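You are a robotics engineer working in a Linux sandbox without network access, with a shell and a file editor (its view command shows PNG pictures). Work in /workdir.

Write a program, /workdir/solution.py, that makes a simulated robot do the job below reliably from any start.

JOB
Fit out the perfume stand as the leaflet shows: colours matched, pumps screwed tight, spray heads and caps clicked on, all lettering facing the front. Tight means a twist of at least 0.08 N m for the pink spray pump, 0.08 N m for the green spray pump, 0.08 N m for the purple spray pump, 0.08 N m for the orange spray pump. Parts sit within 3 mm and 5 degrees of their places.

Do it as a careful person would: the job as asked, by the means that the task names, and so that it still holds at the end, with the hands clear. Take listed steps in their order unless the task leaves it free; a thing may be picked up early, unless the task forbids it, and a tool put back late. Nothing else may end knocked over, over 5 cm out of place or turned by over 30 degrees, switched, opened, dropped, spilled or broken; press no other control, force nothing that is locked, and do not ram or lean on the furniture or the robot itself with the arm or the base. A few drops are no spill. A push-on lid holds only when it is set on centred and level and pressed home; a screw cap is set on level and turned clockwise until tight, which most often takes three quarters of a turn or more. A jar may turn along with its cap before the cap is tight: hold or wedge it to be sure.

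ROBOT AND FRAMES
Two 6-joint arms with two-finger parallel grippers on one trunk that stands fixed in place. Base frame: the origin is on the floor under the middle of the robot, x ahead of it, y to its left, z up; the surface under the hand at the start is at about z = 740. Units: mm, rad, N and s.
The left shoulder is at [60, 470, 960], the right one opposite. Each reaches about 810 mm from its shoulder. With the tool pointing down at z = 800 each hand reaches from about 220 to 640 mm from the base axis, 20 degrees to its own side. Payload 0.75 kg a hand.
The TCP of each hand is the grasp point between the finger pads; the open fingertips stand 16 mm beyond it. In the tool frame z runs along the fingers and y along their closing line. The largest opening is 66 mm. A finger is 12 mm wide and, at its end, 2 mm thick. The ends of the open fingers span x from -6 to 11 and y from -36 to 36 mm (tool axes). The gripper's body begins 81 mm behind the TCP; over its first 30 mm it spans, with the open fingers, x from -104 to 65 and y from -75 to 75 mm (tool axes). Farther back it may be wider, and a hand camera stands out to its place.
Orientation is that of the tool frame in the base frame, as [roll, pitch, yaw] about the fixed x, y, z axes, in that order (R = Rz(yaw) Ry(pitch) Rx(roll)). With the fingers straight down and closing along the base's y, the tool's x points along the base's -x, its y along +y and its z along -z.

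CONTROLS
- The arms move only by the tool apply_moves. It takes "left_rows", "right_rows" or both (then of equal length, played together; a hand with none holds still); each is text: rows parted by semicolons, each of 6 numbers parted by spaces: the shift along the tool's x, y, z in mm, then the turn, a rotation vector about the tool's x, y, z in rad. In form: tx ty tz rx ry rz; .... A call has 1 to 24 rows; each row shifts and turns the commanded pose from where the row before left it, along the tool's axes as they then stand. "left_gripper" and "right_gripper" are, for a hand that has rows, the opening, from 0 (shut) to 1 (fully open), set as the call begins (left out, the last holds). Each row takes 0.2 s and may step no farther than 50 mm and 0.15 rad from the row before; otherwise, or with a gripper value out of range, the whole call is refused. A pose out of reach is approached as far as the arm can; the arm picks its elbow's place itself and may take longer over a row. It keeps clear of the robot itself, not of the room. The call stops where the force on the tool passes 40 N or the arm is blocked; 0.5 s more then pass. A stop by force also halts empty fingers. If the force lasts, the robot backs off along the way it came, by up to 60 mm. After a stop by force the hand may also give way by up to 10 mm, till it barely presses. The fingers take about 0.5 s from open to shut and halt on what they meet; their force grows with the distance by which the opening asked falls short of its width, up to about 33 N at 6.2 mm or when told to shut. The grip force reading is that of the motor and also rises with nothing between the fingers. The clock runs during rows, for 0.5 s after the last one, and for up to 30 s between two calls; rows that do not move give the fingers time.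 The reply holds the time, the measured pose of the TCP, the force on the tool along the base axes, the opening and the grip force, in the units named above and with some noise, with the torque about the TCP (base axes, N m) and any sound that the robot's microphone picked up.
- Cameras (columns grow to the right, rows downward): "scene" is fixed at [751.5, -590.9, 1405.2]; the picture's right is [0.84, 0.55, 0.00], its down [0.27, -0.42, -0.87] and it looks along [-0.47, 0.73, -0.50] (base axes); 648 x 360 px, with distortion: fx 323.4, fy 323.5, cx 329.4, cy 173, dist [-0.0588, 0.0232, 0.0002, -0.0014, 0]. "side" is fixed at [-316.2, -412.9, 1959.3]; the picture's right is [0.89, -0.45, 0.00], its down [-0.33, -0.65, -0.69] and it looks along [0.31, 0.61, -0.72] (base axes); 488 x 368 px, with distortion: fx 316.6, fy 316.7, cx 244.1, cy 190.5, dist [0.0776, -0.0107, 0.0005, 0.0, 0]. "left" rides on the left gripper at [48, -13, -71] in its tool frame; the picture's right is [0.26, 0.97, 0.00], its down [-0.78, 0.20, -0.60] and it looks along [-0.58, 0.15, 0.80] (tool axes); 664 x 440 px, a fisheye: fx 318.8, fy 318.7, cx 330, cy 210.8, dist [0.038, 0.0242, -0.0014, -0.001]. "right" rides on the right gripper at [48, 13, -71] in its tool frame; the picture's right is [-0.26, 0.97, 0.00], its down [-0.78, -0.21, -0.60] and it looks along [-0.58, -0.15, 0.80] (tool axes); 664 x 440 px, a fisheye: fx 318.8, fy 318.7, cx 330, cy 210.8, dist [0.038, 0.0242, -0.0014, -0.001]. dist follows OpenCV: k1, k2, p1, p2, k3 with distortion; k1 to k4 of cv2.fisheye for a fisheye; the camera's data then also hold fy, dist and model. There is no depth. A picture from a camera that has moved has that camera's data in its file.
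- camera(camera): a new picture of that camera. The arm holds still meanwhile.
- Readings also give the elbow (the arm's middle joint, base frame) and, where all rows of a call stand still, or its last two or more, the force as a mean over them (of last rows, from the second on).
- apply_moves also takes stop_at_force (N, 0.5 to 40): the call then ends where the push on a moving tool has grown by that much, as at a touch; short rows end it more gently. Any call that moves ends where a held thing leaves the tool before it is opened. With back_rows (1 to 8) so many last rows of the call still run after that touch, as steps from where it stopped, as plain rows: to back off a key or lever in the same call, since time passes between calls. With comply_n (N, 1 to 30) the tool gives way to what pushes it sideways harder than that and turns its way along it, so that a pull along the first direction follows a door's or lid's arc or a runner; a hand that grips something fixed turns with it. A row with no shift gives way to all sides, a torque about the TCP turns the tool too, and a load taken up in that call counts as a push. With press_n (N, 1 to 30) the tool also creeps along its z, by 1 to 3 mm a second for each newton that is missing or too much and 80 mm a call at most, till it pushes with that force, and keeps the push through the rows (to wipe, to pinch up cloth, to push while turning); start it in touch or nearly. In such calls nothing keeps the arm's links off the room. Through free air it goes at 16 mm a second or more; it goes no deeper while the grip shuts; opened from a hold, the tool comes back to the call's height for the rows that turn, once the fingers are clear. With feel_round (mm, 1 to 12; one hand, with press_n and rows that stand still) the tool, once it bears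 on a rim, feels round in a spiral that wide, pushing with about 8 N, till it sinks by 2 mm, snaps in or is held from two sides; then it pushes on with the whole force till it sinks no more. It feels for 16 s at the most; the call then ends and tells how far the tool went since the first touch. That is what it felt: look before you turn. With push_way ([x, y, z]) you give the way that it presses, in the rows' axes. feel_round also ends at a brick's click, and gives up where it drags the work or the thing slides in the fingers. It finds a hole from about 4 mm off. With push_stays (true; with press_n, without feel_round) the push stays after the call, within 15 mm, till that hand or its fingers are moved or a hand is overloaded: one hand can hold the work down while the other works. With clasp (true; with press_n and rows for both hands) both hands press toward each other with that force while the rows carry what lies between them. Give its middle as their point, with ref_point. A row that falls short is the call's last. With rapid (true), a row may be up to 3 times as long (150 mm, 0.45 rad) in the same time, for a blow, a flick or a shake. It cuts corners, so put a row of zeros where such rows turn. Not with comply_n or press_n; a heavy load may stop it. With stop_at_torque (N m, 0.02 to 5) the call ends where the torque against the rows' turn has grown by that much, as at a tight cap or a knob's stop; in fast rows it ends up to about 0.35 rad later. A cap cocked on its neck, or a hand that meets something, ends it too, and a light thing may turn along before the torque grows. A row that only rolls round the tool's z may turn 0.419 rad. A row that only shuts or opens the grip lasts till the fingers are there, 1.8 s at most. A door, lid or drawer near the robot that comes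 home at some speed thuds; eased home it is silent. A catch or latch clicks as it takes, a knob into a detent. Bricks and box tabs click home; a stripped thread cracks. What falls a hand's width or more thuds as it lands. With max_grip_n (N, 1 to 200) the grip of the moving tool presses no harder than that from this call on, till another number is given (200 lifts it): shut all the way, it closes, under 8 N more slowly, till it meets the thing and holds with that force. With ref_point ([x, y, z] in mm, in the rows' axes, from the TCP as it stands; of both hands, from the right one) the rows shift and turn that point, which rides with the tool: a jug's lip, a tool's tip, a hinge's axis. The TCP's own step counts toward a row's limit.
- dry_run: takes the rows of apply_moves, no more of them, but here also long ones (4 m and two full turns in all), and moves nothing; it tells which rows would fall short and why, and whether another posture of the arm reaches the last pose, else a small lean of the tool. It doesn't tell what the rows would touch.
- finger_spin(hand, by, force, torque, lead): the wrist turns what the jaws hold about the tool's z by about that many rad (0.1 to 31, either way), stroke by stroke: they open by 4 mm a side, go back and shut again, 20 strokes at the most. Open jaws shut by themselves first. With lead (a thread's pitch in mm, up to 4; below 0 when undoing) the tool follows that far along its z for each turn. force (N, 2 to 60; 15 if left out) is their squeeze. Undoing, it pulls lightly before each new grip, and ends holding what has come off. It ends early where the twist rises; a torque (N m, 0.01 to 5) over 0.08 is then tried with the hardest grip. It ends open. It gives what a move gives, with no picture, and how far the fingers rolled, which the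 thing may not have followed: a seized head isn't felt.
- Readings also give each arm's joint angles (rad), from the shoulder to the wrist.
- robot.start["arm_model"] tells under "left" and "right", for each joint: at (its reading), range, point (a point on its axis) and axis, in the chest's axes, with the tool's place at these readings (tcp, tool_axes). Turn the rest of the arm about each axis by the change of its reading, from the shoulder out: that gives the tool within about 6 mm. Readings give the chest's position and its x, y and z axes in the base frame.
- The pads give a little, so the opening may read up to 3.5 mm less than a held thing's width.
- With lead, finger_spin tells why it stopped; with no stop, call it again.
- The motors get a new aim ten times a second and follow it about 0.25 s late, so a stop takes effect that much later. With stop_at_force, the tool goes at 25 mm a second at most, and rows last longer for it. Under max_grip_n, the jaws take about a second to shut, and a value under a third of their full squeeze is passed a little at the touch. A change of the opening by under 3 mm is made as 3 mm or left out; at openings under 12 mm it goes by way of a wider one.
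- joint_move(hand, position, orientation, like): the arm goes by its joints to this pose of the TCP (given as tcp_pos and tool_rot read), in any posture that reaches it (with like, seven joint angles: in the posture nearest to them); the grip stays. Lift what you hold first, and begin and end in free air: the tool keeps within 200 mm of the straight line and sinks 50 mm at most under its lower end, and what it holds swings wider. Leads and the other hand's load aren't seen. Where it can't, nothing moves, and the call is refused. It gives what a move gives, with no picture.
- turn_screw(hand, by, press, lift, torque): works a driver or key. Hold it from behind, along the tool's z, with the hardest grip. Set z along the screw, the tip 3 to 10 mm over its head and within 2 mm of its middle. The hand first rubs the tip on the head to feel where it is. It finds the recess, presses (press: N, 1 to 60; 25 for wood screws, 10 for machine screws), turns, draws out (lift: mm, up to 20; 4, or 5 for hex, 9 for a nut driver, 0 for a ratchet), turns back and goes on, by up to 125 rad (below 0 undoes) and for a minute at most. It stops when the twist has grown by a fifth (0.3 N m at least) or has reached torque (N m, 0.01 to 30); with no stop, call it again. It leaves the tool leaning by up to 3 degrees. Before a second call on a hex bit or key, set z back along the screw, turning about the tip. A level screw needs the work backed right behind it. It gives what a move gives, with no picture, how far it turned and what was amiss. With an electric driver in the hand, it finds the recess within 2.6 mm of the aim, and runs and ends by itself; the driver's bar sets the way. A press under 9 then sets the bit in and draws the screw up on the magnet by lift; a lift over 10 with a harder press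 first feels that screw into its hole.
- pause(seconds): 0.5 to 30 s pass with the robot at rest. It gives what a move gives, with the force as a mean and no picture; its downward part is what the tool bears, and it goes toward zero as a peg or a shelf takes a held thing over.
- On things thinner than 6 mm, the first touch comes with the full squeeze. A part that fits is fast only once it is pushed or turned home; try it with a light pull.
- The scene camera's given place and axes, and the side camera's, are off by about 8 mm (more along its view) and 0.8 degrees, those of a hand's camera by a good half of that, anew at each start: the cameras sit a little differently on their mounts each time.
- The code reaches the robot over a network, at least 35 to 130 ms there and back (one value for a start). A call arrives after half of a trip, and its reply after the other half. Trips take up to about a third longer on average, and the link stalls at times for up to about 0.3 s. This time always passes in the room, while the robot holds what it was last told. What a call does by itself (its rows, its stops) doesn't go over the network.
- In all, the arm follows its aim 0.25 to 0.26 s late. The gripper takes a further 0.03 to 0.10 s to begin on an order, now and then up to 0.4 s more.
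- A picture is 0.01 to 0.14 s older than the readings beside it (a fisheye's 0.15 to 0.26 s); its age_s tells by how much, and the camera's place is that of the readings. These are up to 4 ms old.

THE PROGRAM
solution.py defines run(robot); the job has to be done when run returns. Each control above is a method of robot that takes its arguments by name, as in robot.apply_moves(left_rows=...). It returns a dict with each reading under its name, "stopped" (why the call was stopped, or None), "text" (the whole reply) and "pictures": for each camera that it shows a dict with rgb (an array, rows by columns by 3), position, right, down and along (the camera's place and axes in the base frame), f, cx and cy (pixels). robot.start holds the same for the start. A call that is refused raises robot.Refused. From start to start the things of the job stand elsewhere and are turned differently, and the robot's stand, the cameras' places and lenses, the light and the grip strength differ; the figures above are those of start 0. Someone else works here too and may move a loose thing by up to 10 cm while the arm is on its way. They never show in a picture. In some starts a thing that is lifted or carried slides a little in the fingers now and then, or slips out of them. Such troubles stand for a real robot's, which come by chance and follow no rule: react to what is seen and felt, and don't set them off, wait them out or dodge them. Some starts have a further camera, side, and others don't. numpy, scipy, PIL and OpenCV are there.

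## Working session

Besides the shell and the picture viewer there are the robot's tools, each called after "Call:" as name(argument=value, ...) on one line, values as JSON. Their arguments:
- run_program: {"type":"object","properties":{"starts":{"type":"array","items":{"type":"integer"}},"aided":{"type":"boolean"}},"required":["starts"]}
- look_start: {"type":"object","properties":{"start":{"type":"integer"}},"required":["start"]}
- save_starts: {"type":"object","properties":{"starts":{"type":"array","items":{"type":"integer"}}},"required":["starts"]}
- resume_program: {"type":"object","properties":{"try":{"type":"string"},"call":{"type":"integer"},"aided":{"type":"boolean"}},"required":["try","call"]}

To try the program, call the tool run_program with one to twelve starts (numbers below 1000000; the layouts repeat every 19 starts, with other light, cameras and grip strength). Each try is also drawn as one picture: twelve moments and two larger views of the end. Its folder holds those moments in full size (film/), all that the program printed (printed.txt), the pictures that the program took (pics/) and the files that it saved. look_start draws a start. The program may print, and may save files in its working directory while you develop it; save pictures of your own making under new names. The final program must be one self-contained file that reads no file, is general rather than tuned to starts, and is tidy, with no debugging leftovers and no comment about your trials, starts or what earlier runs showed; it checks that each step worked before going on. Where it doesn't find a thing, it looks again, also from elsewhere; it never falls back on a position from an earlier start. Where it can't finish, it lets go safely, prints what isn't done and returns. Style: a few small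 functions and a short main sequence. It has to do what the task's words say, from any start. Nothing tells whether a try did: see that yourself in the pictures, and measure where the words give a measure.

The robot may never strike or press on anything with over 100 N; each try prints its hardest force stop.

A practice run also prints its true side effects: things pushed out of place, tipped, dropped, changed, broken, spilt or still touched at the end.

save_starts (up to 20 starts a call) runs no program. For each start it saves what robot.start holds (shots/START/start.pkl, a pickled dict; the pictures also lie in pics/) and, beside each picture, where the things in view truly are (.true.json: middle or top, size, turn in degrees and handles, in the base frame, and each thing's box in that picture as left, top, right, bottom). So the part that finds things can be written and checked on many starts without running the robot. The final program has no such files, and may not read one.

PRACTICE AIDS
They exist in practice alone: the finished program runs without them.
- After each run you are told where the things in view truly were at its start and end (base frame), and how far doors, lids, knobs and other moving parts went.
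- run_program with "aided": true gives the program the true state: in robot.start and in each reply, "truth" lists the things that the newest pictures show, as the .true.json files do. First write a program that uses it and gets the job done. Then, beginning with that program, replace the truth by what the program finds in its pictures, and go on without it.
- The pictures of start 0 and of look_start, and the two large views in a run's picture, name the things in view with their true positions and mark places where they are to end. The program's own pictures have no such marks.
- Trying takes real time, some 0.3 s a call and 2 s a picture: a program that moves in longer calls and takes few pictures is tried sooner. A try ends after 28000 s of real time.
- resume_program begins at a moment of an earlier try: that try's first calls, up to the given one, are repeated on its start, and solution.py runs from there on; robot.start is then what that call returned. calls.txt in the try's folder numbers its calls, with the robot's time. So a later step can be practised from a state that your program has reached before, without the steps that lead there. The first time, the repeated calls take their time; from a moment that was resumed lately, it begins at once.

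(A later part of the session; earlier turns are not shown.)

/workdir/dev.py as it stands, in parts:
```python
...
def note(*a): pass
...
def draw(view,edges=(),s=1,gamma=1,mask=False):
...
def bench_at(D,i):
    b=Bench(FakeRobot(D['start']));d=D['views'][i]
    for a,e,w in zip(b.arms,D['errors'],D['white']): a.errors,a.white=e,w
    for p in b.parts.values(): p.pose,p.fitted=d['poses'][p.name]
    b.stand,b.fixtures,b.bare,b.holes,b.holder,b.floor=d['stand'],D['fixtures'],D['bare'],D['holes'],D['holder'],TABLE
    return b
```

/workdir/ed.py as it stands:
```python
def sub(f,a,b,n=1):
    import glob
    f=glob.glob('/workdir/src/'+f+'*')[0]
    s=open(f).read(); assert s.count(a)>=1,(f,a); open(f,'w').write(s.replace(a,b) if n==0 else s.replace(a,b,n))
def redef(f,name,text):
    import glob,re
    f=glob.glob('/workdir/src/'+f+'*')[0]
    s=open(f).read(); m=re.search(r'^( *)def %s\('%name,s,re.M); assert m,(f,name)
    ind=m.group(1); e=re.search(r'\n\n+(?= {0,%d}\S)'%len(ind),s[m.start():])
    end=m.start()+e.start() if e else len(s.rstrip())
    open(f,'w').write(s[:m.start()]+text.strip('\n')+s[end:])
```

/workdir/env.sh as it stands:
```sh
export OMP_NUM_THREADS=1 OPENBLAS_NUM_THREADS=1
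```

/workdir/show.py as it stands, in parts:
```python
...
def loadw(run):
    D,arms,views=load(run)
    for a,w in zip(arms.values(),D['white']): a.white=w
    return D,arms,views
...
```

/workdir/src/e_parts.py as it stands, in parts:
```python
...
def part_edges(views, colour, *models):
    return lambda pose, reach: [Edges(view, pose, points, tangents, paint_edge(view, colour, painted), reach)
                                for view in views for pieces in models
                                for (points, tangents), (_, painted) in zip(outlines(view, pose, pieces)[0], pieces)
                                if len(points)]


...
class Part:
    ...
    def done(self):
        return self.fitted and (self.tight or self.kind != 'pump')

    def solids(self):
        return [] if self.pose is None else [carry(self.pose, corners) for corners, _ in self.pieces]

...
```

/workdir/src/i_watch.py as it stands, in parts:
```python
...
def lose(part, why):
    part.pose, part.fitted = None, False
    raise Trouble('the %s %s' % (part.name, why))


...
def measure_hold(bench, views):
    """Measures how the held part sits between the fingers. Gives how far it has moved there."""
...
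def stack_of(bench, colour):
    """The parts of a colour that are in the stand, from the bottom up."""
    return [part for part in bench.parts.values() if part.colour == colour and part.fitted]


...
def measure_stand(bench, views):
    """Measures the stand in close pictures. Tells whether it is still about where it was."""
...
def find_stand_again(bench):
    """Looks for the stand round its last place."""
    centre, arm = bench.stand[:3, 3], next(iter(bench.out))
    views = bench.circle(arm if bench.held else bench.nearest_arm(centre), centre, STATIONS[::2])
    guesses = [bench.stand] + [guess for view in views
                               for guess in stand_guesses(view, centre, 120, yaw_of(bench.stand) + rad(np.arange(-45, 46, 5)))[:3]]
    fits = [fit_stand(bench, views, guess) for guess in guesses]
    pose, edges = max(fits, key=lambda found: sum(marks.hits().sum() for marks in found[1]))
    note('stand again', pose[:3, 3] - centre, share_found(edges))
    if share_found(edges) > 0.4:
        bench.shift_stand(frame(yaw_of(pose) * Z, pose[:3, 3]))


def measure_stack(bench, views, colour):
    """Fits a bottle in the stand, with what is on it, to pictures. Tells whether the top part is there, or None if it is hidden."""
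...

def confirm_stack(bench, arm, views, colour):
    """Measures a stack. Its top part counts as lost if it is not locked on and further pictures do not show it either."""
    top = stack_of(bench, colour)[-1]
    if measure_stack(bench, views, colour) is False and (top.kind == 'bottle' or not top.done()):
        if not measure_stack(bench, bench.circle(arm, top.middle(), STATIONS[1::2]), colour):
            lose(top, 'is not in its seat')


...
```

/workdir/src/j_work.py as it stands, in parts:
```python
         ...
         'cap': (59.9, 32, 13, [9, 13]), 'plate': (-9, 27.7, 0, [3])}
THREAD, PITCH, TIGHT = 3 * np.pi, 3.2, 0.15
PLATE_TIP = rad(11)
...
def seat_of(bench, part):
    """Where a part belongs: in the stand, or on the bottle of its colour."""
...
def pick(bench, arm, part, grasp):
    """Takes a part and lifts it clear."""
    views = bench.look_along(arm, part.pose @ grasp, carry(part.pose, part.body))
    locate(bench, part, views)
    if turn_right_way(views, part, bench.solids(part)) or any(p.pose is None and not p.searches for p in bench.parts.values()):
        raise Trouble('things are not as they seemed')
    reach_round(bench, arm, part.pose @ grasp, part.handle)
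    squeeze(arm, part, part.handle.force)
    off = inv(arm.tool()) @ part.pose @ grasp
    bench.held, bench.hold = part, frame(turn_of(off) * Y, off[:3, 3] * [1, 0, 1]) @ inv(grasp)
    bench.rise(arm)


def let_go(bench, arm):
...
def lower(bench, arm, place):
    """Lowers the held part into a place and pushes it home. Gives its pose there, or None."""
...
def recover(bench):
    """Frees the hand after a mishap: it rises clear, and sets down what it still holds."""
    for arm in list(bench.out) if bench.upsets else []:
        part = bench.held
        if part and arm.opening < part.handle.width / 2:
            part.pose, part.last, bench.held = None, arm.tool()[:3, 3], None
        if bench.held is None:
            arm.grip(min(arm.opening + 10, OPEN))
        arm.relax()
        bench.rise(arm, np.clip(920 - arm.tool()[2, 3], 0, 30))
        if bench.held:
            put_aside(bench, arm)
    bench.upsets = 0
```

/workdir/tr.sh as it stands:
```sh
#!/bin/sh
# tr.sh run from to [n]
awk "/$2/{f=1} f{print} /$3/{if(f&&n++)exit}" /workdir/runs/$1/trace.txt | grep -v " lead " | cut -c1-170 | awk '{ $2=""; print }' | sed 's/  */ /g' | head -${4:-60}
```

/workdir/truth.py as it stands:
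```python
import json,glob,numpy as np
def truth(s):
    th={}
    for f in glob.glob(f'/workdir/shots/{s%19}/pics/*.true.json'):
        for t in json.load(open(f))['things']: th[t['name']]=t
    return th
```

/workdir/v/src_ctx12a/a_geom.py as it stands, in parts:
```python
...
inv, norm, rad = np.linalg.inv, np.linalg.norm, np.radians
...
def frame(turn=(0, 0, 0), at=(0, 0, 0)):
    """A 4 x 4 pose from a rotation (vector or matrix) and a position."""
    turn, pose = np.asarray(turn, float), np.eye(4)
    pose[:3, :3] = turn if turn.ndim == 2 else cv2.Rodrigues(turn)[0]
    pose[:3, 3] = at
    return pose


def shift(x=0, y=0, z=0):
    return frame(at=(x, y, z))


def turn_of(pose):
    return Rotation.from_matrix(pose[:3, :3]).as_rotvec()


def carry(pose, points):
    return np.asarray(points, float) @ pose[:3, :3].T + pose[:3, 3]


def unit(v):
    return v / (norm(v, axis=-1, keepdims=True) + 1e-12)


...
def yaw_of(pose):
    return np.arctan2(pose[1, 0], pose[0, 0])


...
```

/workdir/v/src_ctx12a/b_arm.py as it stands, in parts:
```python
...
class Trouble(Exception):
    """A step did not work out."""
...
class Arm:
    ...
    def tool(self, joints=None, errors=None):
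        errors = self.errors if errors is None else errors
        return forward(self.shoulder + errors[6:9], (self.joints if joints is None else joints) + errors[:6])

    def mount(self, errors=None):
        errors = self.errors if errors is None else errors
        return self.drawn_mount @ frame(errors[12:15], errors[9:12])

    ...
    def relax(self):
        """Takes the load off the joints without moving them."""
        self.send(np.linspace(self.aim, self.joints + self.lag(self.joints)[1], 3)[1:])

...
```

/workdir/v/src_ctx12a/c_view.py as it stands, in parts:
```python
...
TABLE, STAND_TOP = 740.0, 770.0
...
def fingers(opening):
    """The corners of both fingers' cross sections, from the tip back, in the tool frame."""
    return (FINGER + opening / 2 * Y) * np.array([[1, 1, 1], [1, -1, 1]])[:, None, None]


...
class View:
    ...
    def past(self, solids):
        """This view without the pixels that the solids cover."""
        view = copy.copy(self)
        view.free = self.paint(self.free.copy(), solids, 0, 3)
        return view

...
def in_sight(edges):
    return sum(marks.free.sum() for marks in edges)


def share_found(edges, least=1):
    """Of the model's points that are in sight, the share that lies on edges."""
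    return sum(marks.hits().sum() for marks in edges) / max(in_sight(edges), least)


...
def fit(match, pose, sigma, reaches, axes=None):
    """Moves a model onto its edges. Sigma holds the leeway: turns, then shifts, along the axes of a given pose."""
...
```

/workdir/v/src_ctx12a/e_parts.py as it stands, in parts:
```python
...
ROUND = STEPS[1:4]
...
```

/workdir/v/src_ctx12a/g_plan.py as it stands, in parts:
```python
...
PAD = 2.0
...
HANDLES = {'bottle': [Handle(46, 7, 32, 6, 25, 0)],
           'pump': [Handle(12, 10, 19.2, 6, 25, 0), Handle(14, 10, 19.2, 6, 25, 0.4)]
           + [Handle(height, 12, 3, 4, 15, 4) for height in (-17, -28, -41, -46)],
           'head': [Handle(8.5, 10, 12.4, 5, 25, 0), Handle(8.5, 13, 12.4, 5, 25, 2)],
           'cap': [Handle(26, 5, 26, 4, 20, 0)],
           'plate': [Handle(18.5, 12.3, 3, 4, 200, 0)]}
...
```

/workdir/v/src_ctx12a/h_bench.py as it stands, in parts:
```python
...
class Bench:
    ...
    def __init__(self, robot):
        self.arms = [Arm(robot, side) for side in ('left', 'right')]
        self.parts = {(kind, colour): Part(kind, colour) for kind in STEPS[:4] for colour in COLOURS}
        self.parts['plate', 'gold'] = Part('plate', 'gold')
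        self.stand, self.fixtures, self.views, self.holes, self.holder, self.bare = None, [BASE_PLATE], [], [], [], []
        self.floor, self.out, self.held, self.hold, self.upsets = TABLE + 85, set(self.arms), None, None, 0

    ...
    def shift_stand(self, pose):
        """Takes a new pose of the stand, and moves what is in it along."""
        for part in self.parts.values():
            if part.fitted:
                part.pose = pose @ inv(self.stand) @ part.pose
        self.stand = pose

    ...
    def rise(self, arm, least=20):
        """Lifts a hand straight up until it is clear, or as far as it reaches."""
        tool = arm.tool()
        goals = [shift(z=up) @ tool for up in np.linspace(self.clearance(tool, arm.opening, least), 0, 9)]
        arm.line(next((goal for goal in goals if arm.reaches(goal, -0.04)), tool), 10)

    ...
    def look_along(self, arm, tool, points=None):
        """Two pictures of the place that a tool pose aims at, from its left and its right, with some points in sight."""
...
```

```bash
cd /workdir && . ./env.sh && ./tr.sh 023_start127 "TRANSFER purple bottle" "TRANSFER orange bottle" 90 | grep -v "stand\|stack" | cut -c1-170 | awk 'NR<16 || NR>38'; ./tr.sh 023_start129 "TRANSFER purple bottle" "TRANSFER orange bottle" 50 | grep -v "glide" | cut -c1-170
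```

```text
c121 v43 TRANSFER purple bottle left lean [0.05 0. ] True [418.68 63.14 749.95]
c126 v45 locate purple bottle [ 0.79 -0.16 -0.02] [0.03 0.02 2.5 ] 1.86
c129 v45 glide [ -6.64 1. -13.64] [-0.34 0.58 -0.72]
c130 v45 glide [-0.72 -0.29 -7.28] [-0.96 0.2 -0.39]
c131 v45 grip 31.30 22.70
c137 v47 hold purple bottle [0.9 0.57 5.18] [ 0.45 -14.61 -1.33] [0.11 0.25 0.05 0.05 0.28 0.08 0.03 0.28 0.1 ] 247 13.80
c139 v48 hold purple bottle [0.37 0.22 7.99] [ 0.09 -14.82 -0.52] [0.18 0.2 0.16 0.05 0.19 0.14 0.17 0.32 0.16] 134 13.80
c141 v48 glide [-3.88 3.01 -7.32] [ 0.4 0.76 -1.11]
c142 v48 glide [ -1.92 0.97 -10.41] [ 0.93 -1.56 6.14]
c143 v48 glide [ 0.44 3.45 -7.61] [ 1.71 -2.19 6.42]
c149 v50 hold purple bottle [0.96 0.67 4.76] [ 0.22 -12.68 -0.7 ] [0.14 0.22 0.05 0.11 0.17 0.03 0.05 0.23 0.05] 270 13.90
c151 v51 hold purple bottle [ 0.25 0.75 -0.32] [ 0.36 -10.2 0.04] [0.13 0.18 0.09 0.04 0.16 0.09 0.08 0.18 0.01] 143 13.90
c153 v51 glide [ -6.97 3.09 -19.87] [ 8.09 -8.09 15.45]
c159 v53 hold purple bottle [ 0.99 0.04 -0.3 ] [ 0.08 -9.99 0.11] [0.14 0.21 0.02 0.1 0.23 0.07 0.08 0.05 0.05] 282 15.00
c161 v54 hold purple bottle [0.28 0.34 8.34] [ -0.04 -12.23 0.31] [0.18 0.17 0.07 0.05 0.17 0.14 0.08 0.19 0.06] 132 13.90
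c225 v70 glide [ 5.29 4.45 -5.04] [-1.22 -1.67 -1.02]
c226 v70 glide [ 1.92 2.75 -6.9 ] [ 0.59 0.07 -0.06]
c227 v70 grip 31.30 23.00
c231 v71 hold purple bottle [ 0.06 -0.07 0.12] [ 0.37 3.09 -0.23] [0.69] 201 31.30
c233 v71 glide [ -5.5 -5.85 -28.22] [-0.17 0.15 0.77]
c234 v71 glide [ 2.92 0.77 -8.21] [0.13 0.39 0.77]
c235 v71 push 2 -0.70 (-6.60 -8.70 6.70) 0
c238 v71 plan 1.10
c238 v71 TRANSFER purple bottle left lean [2.93 5. ] True [419.06 63.65 749.92]
c243 v73 locate purple bottle [3.08 2.03 1.87] [-0. 0.06 0.29] 1.71
c246 v73 glide [-2.96 0.59 -9.01] [ 0.22 -0.26 -0.54]
c247 v73 glide [-0.62 1.37 -7.44] [ 0.37 -0.53 1.17]
c248 v73 grip 31.30 22.60
c253 v75 hold purple bottle [-0.66 0.16 0.1 ] [-0.61 -2.31 0.8 ] [0.86] 394 31.30
c255 v76 hold purple bottle [0.02 0.02 0.05] [0.03 0.13 0.06] [0.85] 196 31.30
c257 v76 glide [ -6.44 0.99 -10.78] [ 0.04 0.92 -0.7 ]
c258 v76 glide [-1.3 0.53 -9.82] [ 0.51 -1.01 1.3 ]
c259 v76 glide [ 1.22 2.17 -0.74] [-0.77 0.17 -1.39]
c260 v76 glide [ 2.42 -2.02 -2.78] [-0.52 0.98 -0.46]
c261 v76 glide [ -1.7 2.37 -14.88] [ 0.8 -0.81 1.84]
c262 v76 push 3 1.15 (6.00 -8.00 12.60) 0
c266 v77 plan 12.60
c266 v77 TRANSFER orange bottle left lean [0.76 0. ] False [220.45 -25.2 755.9 ]
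c270 v79 locate orange bottle [ 0.07 1.12 -0.69] [ 0.49 -0.3 0.07] 1.72
c273 v79 glide [-1.19 1.07 -8.74] [ 0.26 -0.75 -0.55]
c274 v79 glide [-1.26 1.35 -7.42] [-0.04 -0.14 -0.07]
c275 v79 grip 31.30 23.10
c279 v80 hold orange bottle [-1.21 0.61 1.8 ] [ 0.38 -2.8 0.64] [0.62] 212 31.30
c281 v81 hold orange bottle [-0.45 0.09 0.63] [ 0.28 -1.13 0.18] [0.7] 210 31.30
c283 v81 glide [-1.49 2.55 -9.48] [ 0.94 -2.53 2.23]
c284 v81 glide [ 0.33 5.41 -12.83] [-0.26 -0.65 -0.1 ]
c285 v81 push 2 0.32 (1.80 -6.60 7.10) 0
c288 v81 plan 6.30
c288 v81 TRANSFER orange bottle left lean [40.65 50. ] True [416.98 6.36 749.75]
c126 v46 TRANSFER purple bottle left lean [19.6 20. ] False [290.45 -14.8 755.9 ]
c130 v48 locate purple bottle [1.84 0.02 0.67] [0.25 1.78 0.32] 1.39
c135 v48 grip 31.40 22.30
c138 v49 hold purple bottle [-0.53 0.41 -0.54] [ 0.12 0.94 -0.18] [ 0.29 0.17 0.16 0.03 0.02 0.04 0.03 0. -0.02] 190 31.40
c143 v49 push 2 3.10 (-3.90 8.10 11.10) 0
c146 v49 inspect purple bottle False [ 0. 0. -3.66 -0.4 ]
c148 v50 inspect purple bottle True [ 0.31 -4.1 -0.4 0. ]
c148 v50 plan 9.80
c148 v50 TRANSFER purple bottle right lean [36.95 50. ] False [360. 15. 740.]
c155 v52 locate purple bottle [-1.62 2.39 -3.1 ] [ 0.54 -0.3 -0.27] 1.00
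c160 v52 grip 31.40 22.50
c164 v53 hold purple bottle [-1.06 -0.04 1.5 ] [-0.01 3.53 -0.01] [ 0.01 -0.09 -0.08 -0.09 -0.1 -0.07 -0.09 -0.1 -0.09] 155 31.40
c168 v53 push 2 -3.48 (-4.60 -7.20 4.50) 0
c175 v54 inspect purple bottle True [ 0.31 -4.99 -0.4 0. ]
c177 v55 inspect purple bottle True [ 0.31 -4.99 -0.4 0. ]
c177 v55 plan 1.40
c177 v55 TRANSFER purple bottle left lean [10.45 10. ] True [514.33 114.61 750.08]
c182 v57 locate purple bottle [ 1.66 1.02 -1.22] [ 0. 0. -5.74] 0.05
c182 v57 TROUBLE the purple bottle is not where it was
c195 v62 identify purple bottle ([351.25 9.74 758.46] [-0.86 -0.51 0.01]) [ 0. 0. -4. 0.]
c195 v62 inspect purple bottle False [ 0. 0. -4. 0.]
c198 v63 inspect purple bottle True [ 0. 0. -4. 0.]
c200 v64 inspect purple bottle True [ 0. 0. -5. 0.]
c200 v64 plan 13.40
c200 v64 TRANSFER purple bottle right lean [39.57 50. ] False [285. 0. 740.]
c205 v66 locate purple bottle [ 0.79 -0.26 -3.08] [ 0.42 -0.53 -0.01] 1.95
c210 v66 grip 31.40 22.50
c214 v67 hold purple bottle [-0.72 -0.24 -0.47] [ 1.05 1.61 -0.42] [0.66] 178 31.40
c218 v67 push 2 0.59 (-6.50 -9.00 6.90) 0
c223 v68 inspect purple bottle True [ 0.37 0. -7. 0. ]
c225 v69 inspect purple bottle True [ 0.37 -1. -7. 0. ]
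c228 v70 inspect purple bottle True [ 0.37 -1. -7. -1. ]
c228 v70 plan 1.50
c228 v70 TRANSFER purple bottle left lean [ 9.96 10. ] True [514.33 114.61 750.08]
c234 v72 locate purple bottle [3.83 1.62 2.75] [-0.09 0.13 0.59] 1.82
```

```bash
cd /workdir && . ./env.sh && ./tr.sh 023_start127 "TRANSFER purple bottle" "TRANSFER orange bottle" 90 | grep -v "stand\|stack" | cut -c1-150 | sed -n '22,38p'; cat > e1.py <<'EOF'
from ed import *
redef('i_','measure_hold','''def measure_hold(bench, views):
    """Measures how the held part sits between the fingers. Gives how far it has moved there, or None if it is not found."""
    part, before = bench.held, bench.hold
    if part.kind == 'plate':  # The camera sees it edge-on, which tells less than the grasp does.
        return 0
    alike = bench.solids(*[other for other in bench.parts.values() if other.colour != part.colour or other is part])
    in_hand = [view.past(alike) for view in views]
    for view in in_hand:
        view.eye = view.arm.mount()
    downward = unit(views[0].arm.tool()[2, :3] * [-1, 0, -1])
    axes = frame(np.column_stack([np.cross(Y, downward), Y, downward]), (PAD, 0, part.handle.depth))
    drops, fits = (0, 4, 8, -5) if views[0].opening > part.handle.width - 3 else np.r_[0, 8:33:4], []
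    for drop, tilt in itertools.product(drops, rad([0, -12, 12])):
        pose, edges, _ = fit(part_edges(in_hand, part.colour, part.pieces), axes @ frame(tilt * Y, drop * Z) @ inv(axes) @ before,
                             [0.01, 0.04, 0.01, 0.7, 0.4, 2], (10, 6, 4, 2, 2), axes)
        fits.append((share_found(edges, 15) - 0.1 * bool(fits), pose, in_sight(edges)))
        if fits[0][0] > 0.6:
            break
    share, pose, _ = max(fits, key=lambda found: found[0])
    note('hold', part.name, (inv(axes) @ pose @ inv(before) @ axes)[:3, 3], np.degrees(turn_of(inv(axes) @ pose @ inv(before) @ axes)), np.round([f[0] for f in fits], 2), fits[0][2], views[0].opening)
    bench.hold = pose if share > 0.4 else before
    for view in views:
        view.load = [carry(view.arm.tool(view.joints) @ bench.hold, corners) for corners, _ in part.pieces]
    if share > 0.3 or fits[0][2] < 20:
        return norm(carry(before, part.corners) - carry(bench.hold, part.corners), axis=1).max()
''')
EOF
python e1.py; cat > t75.py <<'EOF'
import dev
from show import *
dev.note=lambda *a:print(*a)
ims=[]
for spec in sys.argv[1:]:
    run,ids=spec.split(':');ids=list(map(int,ids.split(',')))
    D,arms,views=loadw(run);d=D['views'][ids[0]];b=bench_at(D,ids[0])
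    b.held=next(p for p in b.parts.values() if p.name==d['held']);b.hold=d['hold'];b.held.handle=HANDLES[b.held.kind][0]
    vs=[views[i] for i in ids];vs[0].arm.joints=vs[-1].joints
    print(measure_hold(b,vs))
    v=vs[0];P=v.arm.tool(v.joints)@b.hold
    ims.append(cv2.resize(draw(v,part_edges([v],b.held.colour,b.held.pieces)(P,2),1.5)[::-1,::-1],None,fx=.5,fy=.5,interpolation=cv2.INTER_AREA))
    del D,views
cv2.imwrite('v/show.png',np.vstack([np.hstack(ims[:2]),np.hstack(ims[2:])]))
EOF
timeout 400 python t75.py 023_start127:45,46 023_start127:48,49 023_start124:119,120 022_start100:109,110
```

```text
c183 v60 glide [ -3.8 7.56 -13.3 ] [ 5.27 -10.19 17.58]
c185 v60 TEXT stopped in row 3 (left hand): the held thing left the tool; the commanded pose is now the measured one stopped in row 3 (left hand): the
c185 v60 TROUBLE the left arm was stopped in row 3 (left hand): the held thing left the tool; the commanded pose is now the measured one
c198 v65 identify purple bottle ([399.51 70.22 786.23] [ 0.59 -0.8 0. ]) [ 1. 0. 0. -4.]
c198 v65 plan 16.80
c198 v65 TRANSFER purple bottle left lean [0.46 0. ] False [240.45 65.2 755.9 ]
c202 v67 locate purple bottle [ 0.51 0.21 -0.43] [-0.96 -0.59 -0.6 ] 1.93
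c205 v67 glide [ -4.4 0.85 -10.14] [ 0.64 -0.02 -0.02]
c206 v67 glide [-1.83 1.27 -9.95] [ 0.48 -0.35 1.08]
c207 v67 grip 31.30 22.90
c210 v68 hold purple bottle [-0.26 0.36 1.19] [ 0.08 -1.92 -0.8 ] [0.82] 166 31.30
c212 v68 glide [ 2.01 3.91 -10.71] [-0.14 -2.98 1.82]
c213 v68 glide [ -0.65 4.89 -11.77] [-0.62 0.52 -1.08]
c214 v68 push 2 0.95 (-3.00 5.60 6.60) 0
c217 v68 plan 9.90
c217 v68 TRANSFER purple bottle right lean [39.56 50. ] False [235. 0. 740.]
c222 v70 locate purple bottle [-1.61 0.48 -1.51] [ 0.69 -0.39 -0.06] 1.61
hold purple bottle [-3.4  -0.5  22.76] [  0.17 -15.36  -1.37] [0.1  0.2  0.04 0.04 0.23 0.08 0.05 0.35 0.09 0.11 0.62 0.06 0.41 0.62 0.07 0.43 0.29 0.11 0.43 0.26 0.17 0.41 0.19 0.28] 264 13.8
30.048369903194537
hold purple bottle [-2.61 -0.35 23.96] [  0.24 -14.78  -1.01] [0.14 0.24 0.03 0.08 0.2  0.05 0.12 0.23 0.04 0.13 0.42 0.11 0.27 0.47 0.14 0.29 0.49 0.11 0.29 0.19 0.25 0.24 0.08 0.23] 282 13.9
30.316567220203915
hold orange head [-1.14 -0.11 -9.13] [ -0.03 -14.66  -0.  ] [ 0.12  0.06  0.02  0.06  0.02  0.03 -0.1  -0.1   0.02  0.11  0.34  0.1 ] 48 11.4
0.0
hold pink head [ 0.92  0.26 -1.17] [ 0.05 -0.88  0.01] [ 0.29  0.21  0.26  0.23  0.23  0.18  0.21  0.23 -0.1   0.23  0.25  0.26] 48 11.5
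None
```

View /workdir/v/show.png

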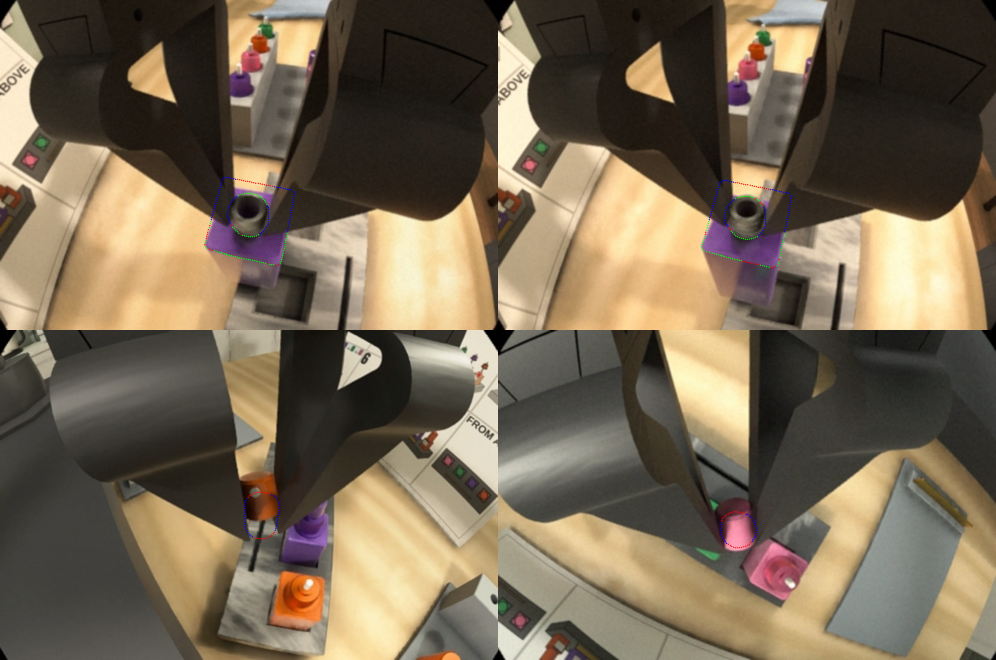

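```bash
cd /workdir && . ./env.sh && cat > e1.py <<'EOF'
from ed import *
redef('i_','measure_hold','''def measure_hold(bench, views):
    """Measures how the held part sits between the fingers. Gives how far it has moved there: infinite if it is not found."""
    part, before, downward = bench.held, bench.hold, unit(views[0].arm.tool()[2, :3] * [-1, 0, -1])
    if views[0].opening < part.handle.width - 3 and not bench.slid:
        bench.slid, bench.hold = True, shift(*(part.handle.height / 2 + 2) * downward) @ before
        raise Trouble('the %s has slid to the fingertips' % part.name)
    if bench.slid or part.kind == 'plate':  # The camera sees the plate edge-on, which tells less than the grasp does.
        return 0
    alike = bench.solids(*[other for other in bench.parts.values() if other.colour != part.colour or other is part])
    in_hand = [view.past(alike) for view in views]
    for view in in_hand:
        view.eye = view.arm.mount()
    axes, fits = frame(np.column_stack([np.cross(Y, downward), Y, downward]), (PAD, 0, part.handle.depth)), []
    for drop, tilt in itertools.product((0, 4, 8), rad([0, -12, 12])):
        pose, edges, _ = fit(part_edges(in_hand, part.colour, part.pieces), axes @ frame(tilt * Y, drop * Z) @ inv(axes) @ before,
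                             [0.01, 0.04, 0.01, 0.7, 0.4, 2], (10, 6, 4, 2, 2), axes)
        fits.append((share_found(edges, 15) - 0.1 * bool(fits), pose, in_sight(edges)))
        if fits[0][0] > 0.6:
            break
    share, pose, _ = max(fits, key=lambda found: found[0])
    note('hold', part.name, (inv(axes) @ pose @ inv(before) @ axes)[:3, 3], np.degrees(turn_of(inv(axes) @ pose @ inv(before) @ axes)), np.round([f[0] for f in fits], 2), fits[0][2], views[0].opening)
    bench.hold = pose if share > 0.4 else before
    for view in views:
        view.load = [carry(view.arm.tool(view.joints) @ bench.hold, corners) for corners, _ in part.pieces]
    if share < 0.33 and fits[0][2] > 20:
        return np.inf
    return norm(carry(before, part.corners) - carry(bench.hold, part.corners), axis=1).max()
''')
sub('h_',"self.floor, self.out, self.held, self.hold, self.upsets = TABLE + 85, set(self.arms), None, None, 0","self.floor, self.out, self.upsets = TABLE + 85, set(self.arms), 0\n        self.held, self.hold, self.slid = None, None, False")
sub('j_',"    bench.held, bench.hold = part, frame(turn_of(off) * Y, off[:3, 3] * [1, 0, 1]) @ inv(grasp)","    bench.held, bench.hold, bench.slid = part, frame(turn_of(off) * Y, off[:3, 3] * [1, 0, 1]) @ inv(grasp), False")
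sub('j_',"arm.opening < part.handle.width / 2:","arm.opening < min(part.handle.width / 2, 2.5):")
redef('j_','seat','''def aim_off(part, tool, attempt):
    """How far to aim beside a seat. The camera sees a held head or cap a little too near, the more so from the side."""
    across = unit(tool[:3, 1] * [1, 1, 0])
    nearer = (0.4 + 1.4 * max(-tool[2, 0], 0)) * (part.kind in ('head', 'cap'))
    return np.add(NUDGES[attempt], (nearer, 0)) @ [np.cross(Z, across), across]


def seat(bench, arm, place):
    """Puts the held part into its seat, measuring the two afresh before each attempt."""
    part = bench.held
    for attempt in range(len(NUDGES)):
        before, tool = seat_of(bench, part).poses[0], place.poses[0] @ inv(bench.hold)
        views = bench.look_along(arm, shift(z=0.3 * place.entry) @ tool)
        if measure_hold(bench, views) == np.inf and attempt:
            break
        steady = measure_stand(bench, views)
        if steady and part.kind in ROUND:
            confirm_stack(bench, views, part.colour)
        place = place._replace(poses=[seat_of(bench, part).poses[0] @ inv(before) @ place.poses[0]])
        if not steady:
            continue
        nudge = aim_off(part, tool, attempt)
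        pose = lower(bench, arm, place._replace(poses=[shift(*nudge) @ place.poses[0]]))
        if pose is not None:
            part.pose, part.fitted, part.turned, part.tight = shift(*-nudge) @ pose, True, 0.0, False
            return let_go(bench, arm)
        arm.relax()
        bench.rise(arm)
    raise Trouble('the %s does not go into its seat' % part.name)
''')
sub('j_',"THREAD, PITCH, TIGHT =","NUDGES = ((0, 0), (0, 0), (0.8, 0.3), (-0.8, -0.3), (1.3, -0.5))\nTHREAD, PITCH, TIGHT =")
sub('j_',"confirm_stack(bench, arm, views,","confirm_stack(bench, views,",0)
redef('i_','confirm_stack','''def confirm_stack(bench, views, colour):
    """Measures a stack. Its top part counts as lost if it is not locked on and further pictures do not show it either."""
    top = stack_of(bench, colour)[-1]
    if measure_stack(bench, views, colour) is False:
        if not measure_stack(bench, find_stand_again(bench), colour) and (top.kind == 'bottle' or not top.done()):
            lose(top, 'is not in its seat')
''')
sub('i_','''    """Looks for the stand round its last place."""''','''    """Looks for the stand round its last place. Gives the pictures."""''')
sub('i_','''    if share_found(edges) > 0.4:
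        bench.shift_stand(frame(yaw_of(pose) * Z, pose[:3, 3]))
''','''    if share_found(edges) > 0.4:
        bench.shift_stand(frame(yaw_of(pose) * Z, pose[:3, 3]))
    return views
''')
EOF
python e1.py; grep -n "measure_hold" src/*.py; cat sim.py | head -150; cat allsim.sh
```

```text
src/i_watch.py:96:def measure_hold(bench, views):
src/j_work.py:140:        if measure_hold(bench, [bench.picture(arm)]) < 3:
src/j_work.py:207:        if measure_hold(bench, views) == np.inf and attempt:
# crude stand-in world with a renderer, for offline checks of the logic
import glob,sys,pickle,os,shutil
from truth import truth
exec(''.join(open(f).read() for f in sorted(glob.glob('/workdir/src/*.py'))+['/workdir/exp/log.py']))
NAMES={'bottle':'%s perfume bottle','pump':'%s spray pump','head':'%s spray head','cap':'%s perfume cap','plate':'name plate%.0s'}
HEIGHT={'bottle':(0,70),'pump':(-48,27),'head':(0,14),'cap':(0,39.4),'plate':(0,22)}
RGB={'pink':(215,80,130),'green':(50,150,70),'purple':(110,60,170),'orange':(220,95,30),'gold':(200,160,60)}
def faces(c): return np.unique(ConvexHull(c).equations.round(4),axis=0).astype(np.float32)
FACES={k:[faces(c[::2] if len(c)>100 and 0 else c) for c,_ in v] for k,v in PIECES.items()}
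class Refused(Exception): pass
class World:
    Refused=Refused
    def __init__(s,n,mishaps=False):
        s.start=st=pickle.load(open(f'/workdir/shots/{n%19}/start.pkl','rb'));st['text']='';T=truth(n);s.rng=np.random.default_rng(n);s.t=0;s.mishaps=mishaps
        s.arms={h:Arm(s,h) for h in('left','right')}
        s.cmd={h:read_pose(st,h) for h in s.arms};s.op={h:66. for h in s.arms};s.held=None;s.force=0;s.twist=0
        t=T['tester stand'];s.stand=frame(rad(t['yaw'])*Z,(*t['centre'][:2],770));s.parts={}
        g=T['green spray pump'];G=frame(rad(g['yaw']+90)*Z,(*g['centre'][:2],0))
        T['orange perfume cap']=dict(centre=carry(G,(-75,135,767.7)),yaw=0,tilt=0);T['orange spray head']=dict(centre=carry(G,(-140,90,755)),yaw=0,tilt=0)
        for k in STEPS:
            for c in COLOURS if k!='plate' else ['gold']:
                t=T[NAMES[k]%c];p=Part(k,c);p.pose=frame(rad(t['yaw'])*Z,t['centre'])@frame(rad(t['tilt'])*X)@frame(s.rng.integers(4)*np.pi/2*Z*(t['tilt']>5))@shift(z=-sum(HEIGHT[k])/2);p.snapped=False;s.parts[k,c]=p
        for f in glob.glob('/workdir/v/det_*.pkl'):
            if int(f.split('start')[1][:-4])%19==n%19:
                for name,P in pickle.load(open(f,'rb'))['poses'].items():
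                    c,k=name.split()
                    if P is not None and P[2,2]<.5 and k!='head':
                        p=s.parts[k,c];az=np.arctan2(P[1,2],P[0,2]);p.pose=frame((az+np.pi/2)*Z,P[:3,3])@frame(rad(100 if k=='pump' else 90)*X)@frame(s.rng.integers(4)*np.pi/2*Z)
        P=s.parts['plate','gold'].pose
        s.fix=[(carry(G,block(15,89,740,801)+[0,67.5,0]),(150,150,150)),(carry(G,block(90,95,740,748)+[-70,67.5,0]),(120,125,130)),(carry(P,block(66,9,-9,8)),(140,140,140))]
        s.holes=[carry(G,(0,45*i,801)) for i in range(4)];s.holder=P
        foot=shift(s.stand[0,3]+200,s.stand[1,3]);s.leaflet=[carry(foot, block(70 - 0.18 * z, 235, TABLE, TABLE + z + 15) + (64 + 0.18 * z) * X) for z in range(0, 300, 15)]
        s.inside=None;s.rays={};s.warned=set()
    def warn(s,*a):
        if a[:2] not in s.warned: note('!!SIM',*a)
        s.warned.add(a[:2])
    def floor_for(s,p):
        """lowest z of the part's origin here"""
        o=p.pose[:3,3];low=(carry(p.pose,p.corners)-o)[:,2].min();up=p.pose[2,2]>.98;seat=None
        if p.kind in('bottle','plate'):
            spots=[s.stand@shift(*q) for q in (POCKETS if p.kind=='bottle' else [SLOT])]+([s.holder@shift(z=9)] if p.kind=='plate' else [])
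            for q in spots:
                d=carry(inv(q),carry(p.pose,np.zeros(3)))
                if up and abs(d[1])<(1.5 if p.kind=='bottle' else 2.5) and abs(d[0])<(2 if p.kind=='bottle' else 8): return q[2,3]+SEATS[p.kind][0],q@shift(z=SEATS[p.kind][0])
        else:
            b=s.parts['bottle',p.colour].pose
            if up and norm((o-b[:3,3])[:2])<2 and b[2,2]>.9:
                h={'pump':63-4.8*min(p.turned/THREAD,1),'head':77.7+6.5*(not p.snapped),'cap':59.9+1.5*(not p.snapped)}[p.kind]
                return b[2,3]+h,b@shift(z=h)
            if up and norm((o-b[:3,3])[:2])<12 and b[2,2]>.9: return b[2,3]+SEATS[p.kind][0]+SEATS[p.kind][1],None
            for q in s.holes:
                if up and p.kind=='pump' and norm((o-q)[:2])<3: return 801,shift(*q)
        d=carry(inv(s.stand),o)
        if abs(d[0])<120 and abs(d[1])<42: return 770-low,None
        for c,_ in s.fix:
            if outside([c],np.array([[o[0],o[1],744]]))[0]<0: return c[:,2].max()-low,None
        return 740-low,None
    def drop(s):
        h,p,hold=s.held;s.held=None
        if s.inside is not None and p.pose[2,3]<s.inside[1]: p.pose[:2,3]=s.inside[0][:2,3]
        s.inside=None;z,seat=s.floor_for(p)
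        if p.pose[2,3]-z>4: s.warn('fell',p.name,p.pose[2,3]-z)
        ang=np.degrees(np.arccos(p.pose[2,2].clip(-1,1)))
        if ang<15: p.pose=frame(yaw_of(p.pose)*Z,p.pose[:3,3])
        p.pose[2,3]=z
        if seat is not None: p.pose[:3,3]=seat[:3,3]
        if seat is not None and p.kind in('bottle','plate'): p.pose=seat@frame(np.round(yaw_of(inv(seat)@p.pose)/np.pi*2)*np.pi/2*Z)
    def apply_moves(s,**k):
        text='';stopped=None;s.t+=.5
        for h,a in s.arms.items():
            if h+'_rows' not in k: continue
            rows=k[h+'_rows'].split(';');assert 1<=len(rows)<=24;s.t+=.2*len(rows)
            if h+'_gripper' in k:
                w=k[h+'_gripper']*66;assert 0<=w<=66.001;T=a.tool()
                if w<s.op[h] and not(s.held and s.held[0]==h):
                    for p,H in [(p,H) for p in s.parts.values() for H in HANDLES[p.kind]]:
                        c=carry(inv(T)@p.pose,H.height*Z)
                        if p.kind=='plate': c=min((carry(inv(T)@p.pose,(a_,0,H.height)) for a_ in(40,-40)),key=norm)
                        if abs(c[1])<s.op[h]/2 and abs(c[0]-PAD)<(48 if p.kind=='plate' else 8) and abs(c[2]-H.depth)<6 and w<H.width:
                            note('   sim grasp',p.name,c-[PAD,0,H.depth]);s.seated=s.floor_for(p)[1] is not None and p.kind=='pump' and p.pose[2,3]>803
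                            p.handle=H;s.held=h,p,shift(y=-c[1])@inv(T)@p.pose;w=H.width-.6;break
                elif s.held and s.held[0]==h:
                    if w>s.held[1].handle.width: s.drop()
                    else: w=s.op[h]
                s.op[h]=w
            for row in rows:
                v=np.array(row.split(),float);assert norm(v[:3])<=50 and (norm(v[3:])<=.15 or (abs(v[5])<=.419 and not v[3:5].any())),row
                s.cmd[h]=s.cmd[h]@frame(v[3:],v[:3]);aim=inverse(a.shoulder,s.cmd[h])
                if np.isnan(aim).any() or not within_limits(aim,-.12): s.warn('limits',str(np.round(aim,1)));s.cmd[h]=a.tool();continue
                a.joints=a.outcome([aim+s.rng.normal(0,.0004,6)]);s.force=0
                if s.held and s.held[0]==h:
                    _,p,hold=s.held
                    if s.seated and abs(v[5])>.05 and not v[3:5].any():
                        p.turned+=v[5];s.twist=.21 if p.turned>THREAD else .08;p.pose[2,3]=s.floor_for(p)[0];s.held=h,p,inv(a.tool())@p.pose;continue
                    if p.kind=='plate':
                        p.pose=a.tool()@hold;c=carry(p.pose,p.corners);low=c[c[:,2].argmin()];g=carry(a.tool(),12.3*Z)
                        q=min((s.stand@shift(*SLOT),s.holder@shift(z=9)),key=lambda q:norm(q[:3,3]-low));d=carry(inv(q),low)
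                        s.slot=abs(d[0])<70 and (abs(d[1])<2 or getattr(s,'slot',0) and d[2]<0);fl=q[2,3]-9*s.slot
                        if low[2]<fl and norm(d)<90 and abs(p.pose[2,0])>.02:
                            p.pose=frame((fl-low[2])/100*unit(np.cross(low-g,Z)),g)@shift(*-g)@p.pose;s.held=h,p,inv(a.tool())@p.pose
                        s.twist=np.sign(v[5])*(.2 if s.slot and d[2]<-1 else .03);continue
                    was=p.pose;p.pose=a.tool()@hold;z,seat=s.floor_for(p)
                    if seat is None and s.inside is not None and p.pose[2,3]<s.inside[1]: q=p.pose;p.pose=s.inside[0].copy();z,seat=s.floor_for(p);p.pose=q
                    s.inside=None if seat is None else (seat,seat[2,3]+(SEATS[p.kind][1] if p.kind!='head' else 2.5))
                    pen=z-p.pose[2,3]
                    if pen>0:
                        pre=a.preload(a.joints,1);give=(a.tool()@hold)[2,3]-(a.tool(a.joints+pre)@hold)[2,3];s.force=pen/give
                        if s.force>12 and seat is not None and p.kind in('head','cap') and not p.snapped: p.snapped=True;text='heard: snap';z-={'head':6.5,'cap':1.5}[p.kind];pen=max(z-p.pose[2,3],0)
                        if s.force>30: s.warn('force',p.name,s.force)
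                        a.joints=a.joints-pre*pen/give;p.pose=a.tool()@hold
                    if s.mishaps and not s.seated and p.pose[2,3]-z>30 and s.rng.random()<.004:
                        s.held=None;p.pose=frame(s.rng.uniform(0,6)*Z,p.pose[:3,3])@frame(np.pi/2*X*(p.kind!='plate'));p.pose[2,3]=s.floor_for(p)[0];s.op[h]=0;stopped='the held thing left the tool';note('   sim slip',p.name,p.pose[:3,3]);break
                T=a.tool();pts=carry(T,np.vstack([finger_points(s.op[h]),BODY]))
                if pts[:,2].min()<740: s.warn('table',str(int(s.t)),pts[:,2].min())
                for p in s.parts.values():
                    if (not s.held or p is not s.held[1]) and norm(p.middle()-T[:3,3])<200:
                        for name,q in (('finger',pts),)+((('load',carry(s.held[1].pose,s.held[1].corners)),) if s.held and s.held[1].colour!=p.colour else ()):
                            l=carry(inv(p.pose),q);l=l[norm(l,axis=1)<90]
                            if len(l):
                                d=min((l@f[:,:3].T+f[:,3]).max(1).min() for f in FACES[p.kind])
                                if d<-.8: s.warn(name+' hits',p.name,d)
        r={'stopped':stopped,'time':s.t,'text':text}
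        for h,a in s.arms.items():
            P=a.tool();r[h+'_tcp_pos']=P[:3,3];r[h+'_tool_rot']=Rotation.from_matrix(P[:3,:3]).as_euler('xyz');r[h+'_opening']=s.op[h];r[h+'_gripper_force']=0;r[h+'_contact_force']=[0,0,s.force];r[h+'_wrist_torque']=[0,0,s.twist]
        return r
    def camera(s,camera):
        a=s.arms[camera];a.opening=s.op[camera];pic=dict(s.start['pictures'][camera]);v=View.__new__(View);_view_init(v,a,pic);H,W=pic['rgb'].shape[:2];K=2
        if camera not in s.rays: s.rays[camera]=(v.ray((np.stack(np.meshgrid(np.arange(W*K),np.arange(H*K)),-1)+.5)/K-.5)@v.eye[:3,:3]).astype(np.float32)
        R=s.rays[camera];img=np.empty((H*K,W*K,3),np.float32);img[:]=(205,175,125);dep=np.full((H*K,W*K),1e9,np.float32)
        def solid(pose,corners,F,shade):
            M=inv(pose)@v.eye;c=carry(inv(M),corners)
            if (c[:,2]<=0).all(): return
            px=v.lens(np.vstack([c,(c+c[::-1])/2,(c+np.roll(c,1,0))/2,(c+np.roll(c,2,0))/2,(c+np.roll(c,4,0))/2]))*K;lo=np.clip(px.min(0)-14,0,(W*K,H*K)).astype(int);hi=np.clip(px.max(0)+14,0,(W*K,H*K)).astype(int)
            if (hi<=lo).any(): return
            sl=np.s_[lo[1]:hi[1],lo[0]:hi[0]];d=R[sl]@M[:3,:3].T.astype(np.float32);o=M[:3,3].astype(np.float32);h=F[:,:3]@o+F[:,3]
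            tin=np.zeros(d.shape[:2],np.float32);tout=np.full(d.shape[:2],1e9,np.float32);face=np.zeros(d.shape[:2],int)
            for i,f in enumerate(F):
                dn=d@f[:3]
                with np.errstate(all='ignore'): t=-h[i]/dn
                if h[i]>0: t=np.where(dn<0,t,1e9);face[t>tin]=i;tin=np.maximum(tin,t)
                else: tout=np.minimum(tout,np.where(dn>0,t,1e9))
            m=(tin<tout)&(tin<dep[sl])&(tin<1e8)
            n=F[face[m],:3];col=shade(o+d[m]*tin[m][:,None],n)*(.78+.22*(n@pose[:3,:3].T)@[.3,.35,.89])[:,None]
            img[sl][m]=col;dep[sl][m]=tin[m]
        def stand(p,n):
            hole=(n[:,2]>.9)&((abs((p[:,0]+114)%57-28.5)<16.5)&(abs(p[:,1]-11)<16.5)&(abs(p[:,0])<110)|(abs(p[:,0])<60.4)&(abs(p[:,1]+29)<1.6))
            return np.where(hole[:,None],50,150)*np.ones(3)
        c=block(120,42.5,-30,0);solid(s.stand,c,faces(c),stand)
        for c,col in s.fix: solid(np.eye(4),c,faces(c),lambda p,n:np.tile(col,(len(p),1)))
        for P in s.parts.values():
#!/bin/sh
# allsim.sh mode "list1" "list2"
cd /workdir; . ./env.sh
timeout 570 python sim.py $1 $2 > v/o1.txt 2>&1 & timeout 570 python sim.py $1 $3 > v/o2.txt 2>&1; wait
cat v/o1.txt v/o2.txt | grep -v "Not done: nothing" | sed "s/('finger hits', '\(green\|purple\) cap')//" | cut -c1-260 | uniq -c
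```

```bash
cd /workdir && . ./env.sh && cat exp/log.py; grep -h "left the tool" runs/02[0-3]_*/trace.txt | grep TEXT | cut -c1-600 | head -5; sed -n 150,200p sim.py
```

```text
import pickle, traceback, time, os
np.set_printoptions(precision=2, suppress=True, linewidth=250)
DBG = []
DEV = {'views': [], 'log': [], 'calls': 0, 'time': 0, 'truth': {}, 'path': '.'}
def note(*a):
    if DBG and a[0] not in ('glide', 'lead'):
        DEV['log'].append(('DBG', list(DBG))); DBG.clear()
    DEV['log'].append((DEV['calls'], DEV['time'], len(DEV['views']), a))
    fmt = lambda x: '%.2f' % x if isinstance(x, (float, np.floating)) else '(' + ' '.join(map(fmt, x)) + ')' if isinstance(x, (tuple, list)) else str(x)
    with open(DEV['path'] + '/trace.txt', 'a') as f: f.write('c%d t%.0f v%d ' % (DEV['calls'], DEV['time'], len(DEV['views'])) + ' '.join(map(fmt, a)) + '\n')
LIMIT = 1e9
class TimeUp(BaseException): pass
class Spy:
    def __init__(s, robot): s.robot, s.start, s.Refused = robot, robot.start, robot.Refused
    def apply_moves(s, **k):
        r = s.robot.apply_moves(**k); DEV['calls'] += 1; DEV['time'] = r['time']
        if r['time'] > LIMIT: raise TimeUp
        extra = [l for l in r['text'].split('\n') if l and not l.startswith(('time', 'left', 'right', 'chest'))]
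        if extra or r['stopped']: note('TEXT', r['stopped'], ' '.join(extra))
        DEV.setdefault('moves', []).append((DEV['calls'], k, {x: v for x, v in r.items() if x not in ('pictures', 'truth')}))
        return r
    def camera(s, **k):
        r = s.robot.camera(**k); DEV['calls'] += 1
        DEV['truth'] = {**DEV['truth'], **{t['name']: t for t in r.get('truth') or []}}
        return r
_view_init = View.__init__
def _init(self, arm, picture=None):
    picture = picture or arm.robot.camera(camera=arm.side)['pictures'][arm.side]
    _view_init(self, arm, picture)
    self.index = len(DEV['views']); b = DEV['bench']
    DEV['views'].append(dict(side=arm.side, joints=arm.joints, opening=arm.opening, errors=arm.errors.copy(), tag='survey' if b.floor > TABLE else 'work', time=DEV['time'],
        truth=DEV['truth'], stand=b.stand, hold=b.hold, held=b.held and b.held.name, poses={p.name: (p.pose, p.fitted) for p in b.parts.values()},
        picture={**picture, 'rgb': cv2.imencode('.webp', picture['rgb'], [cv2.IMWRITE_WEBP_QUALITY, 97])[1]}))
View.__init__ = _init
_bench_init = Bench.__init__
def _binit(self, robot):
    _bench_init(self, robot); DEV['bench'] = self
Bench.__init__ = _binit
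def dump(robot):
    b = DEV['bench']
    D = {k: v for k, v in DEV.items() if k != 'bench'}
    D.update(start=dict(robot.start), errors=[a.errors for a in b.arms], white=[a.white for a in b.arms], fixtures=b.fixtures, bare=b.bare, holes=b.holes, holder=b.holder)
    D['log'] = [x if x[0] == 'DBG' else (*x[:3], tuple(str(y) if isinstance(y, Exception) else y for y in x[3])) for x in D['log']]
    pickle.dump(D, open(DEV['path'] + '/dev.pkl', 'wb'))
_survey = survey
def survey(bench):
    _survey(bench); DEV['stand'] = bench.stand; note('SURVEYED', len(bench.bare), 'cpu', time.process_time())
_run = run
def run(robot):
    try: _run(Spy(robot))
    except TimeUp: note('TIME UP')
    except Exception: note('CRASH', traceback.format_exc()); raise
    finally:
        note('END', 'cpu', time.process_time(), [p.name for p in DEV['bench'].parts.values() if not p.done()]); dump(robot)
c140 t249 v44 TEXT stopped in row 7 (right hand): the held thing left the tool; the commanded pose is now the measured one stopped in row 7 (right hand): the held thing left the tool; the commanded pose is now the measured one
c711 t1180 v141 TEXT stopped in row 6 (right hand): the held thing left the tool; the commanded pose is now the measured one heard: snap stopped in row 6 (right hand): the held thing left the tool; the commanded pose is now the measured one
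c318 t462 v82 TEXT stopped in row 21 (right hand): the held thing left the tool; the commanded pose is now the measured one stopped in row 21 (right hand): the held thing left the tool; the commanded pose is now the measured one
c332 t484 v84 TEXT stopped in row 6 (right hand): the held thing left the tool; the commanded pose is now the measured one stopped in row 6 (right hand): the held thing left the tool; the commanded pose is now the measured one
c547 t842 v115 TEXT stopped in row 15 (right hand): the held thing left the tool; the commanded pose is now the measured one stopped in row 15 (right hand): the held thing left the tool; the commanded pose is now the measured one
        for P in s.parts.values():
            def shade(p,n):
                col=np.tile(np.array(RGB[P.colour] if painted else (225,225,225),float),(len(p),1))
                if P.kind=='bottle': col[(n[:,1]<-.9)&(p[:,2]>35)&(p[:,2]<55)&(abs(p[:,0])<13)]=230
                if P.kind in('cap','head'): col[(n[:,2]<-.9)&(norm(p[:,:2],axis=1)<HANDLES[P.kind][0].width*.3)]*=.4
                if P.kind=='plate': col[(n[:,1]<-.9)&(p[:,2]>10)&(p[:,2]<17)&(p[:,0]%7<3)]*=.4
                return col
            for (c,painted),F in zip(P.pieces,FACES[P.kind]): solid(P.pose,c,F,shade)
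        for fg in fingers(s.op[camera]):
            c=np.vstack(fg[:2]);solid(a.tool(),c,faces(c),lambda p,n:np.full((len(p),3),40))
        pic['rgb']=(cv2.resize(img,(W,H),interpolation=cv2.INTER_AREA)+s.rng.normal(0,2,(H,W,1))).clip(0,255).astype('u1');s.t+=.1
        return {'pictures':{camera:pic}}
    def verdict(s):
        bad=[]
        for (k,c),p in s.parts.items():
            i=0 if k=='plate' else COLOURS.index(c);goal=s.stand@shift(*(SLOT-9*Z if k=='plate' else POCKETS[i]+Z*{'bottle':-20,'pump':38.2,'head':57.7,'cap':39.9}[k]))
            d=inv(goal)@p.pose
            if norm(d[:3,3])>1 or (k in('bottle','plate') and d[0,0]<.99): bad.append((p.name,d[:3,3].round(1)))
        return bad
def quick_survey(bench):
    w=WORLD;bench.stand=w.stand.copy();bench.fixtures+=w.leaflet;bench.views=[v for a in bench.arms for v in bench.overview(a,1000)];bench.bare=bare_table(bench.views)
    for k,p in bench.parts.items():
        p.pose=shift(*w.rng.normal(0,.7,3))@w.parts[k].pose;p.last=p.middle()
        if p.kind=='bottle': p.pose=p.alike()[w.rng.integers(4)]
        p.evidence=expectation(p);turn_right_way(bench.views,p,bench.solids(p))
    add_holders(bench);bench.floor=TABLE
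if __name__=='__main__':
    for n in map(int,sys.argv[2:]):
        DEV.update(views=[],log=[],calls=0,path='/workdir/v/sim%d'%n);shutil.rmtree(DEV['path'],ignore_errors=True);os.makedirs(DEV['path'])
        WORLD=World(n,'m' in sys.argv[1]);t0=time.time()
        if 'q' in sys.argv[1]: _survey=quick_survey
        run(WORLD);print(n,'calls',DEV['calls'],'views',len(DEV['views']),'sim s',round(WORLD.t),'cpu',round(time.time()-t0),'BAD',WORLD.verdict(),'WARN',WORLD.warned,flush=True)
```

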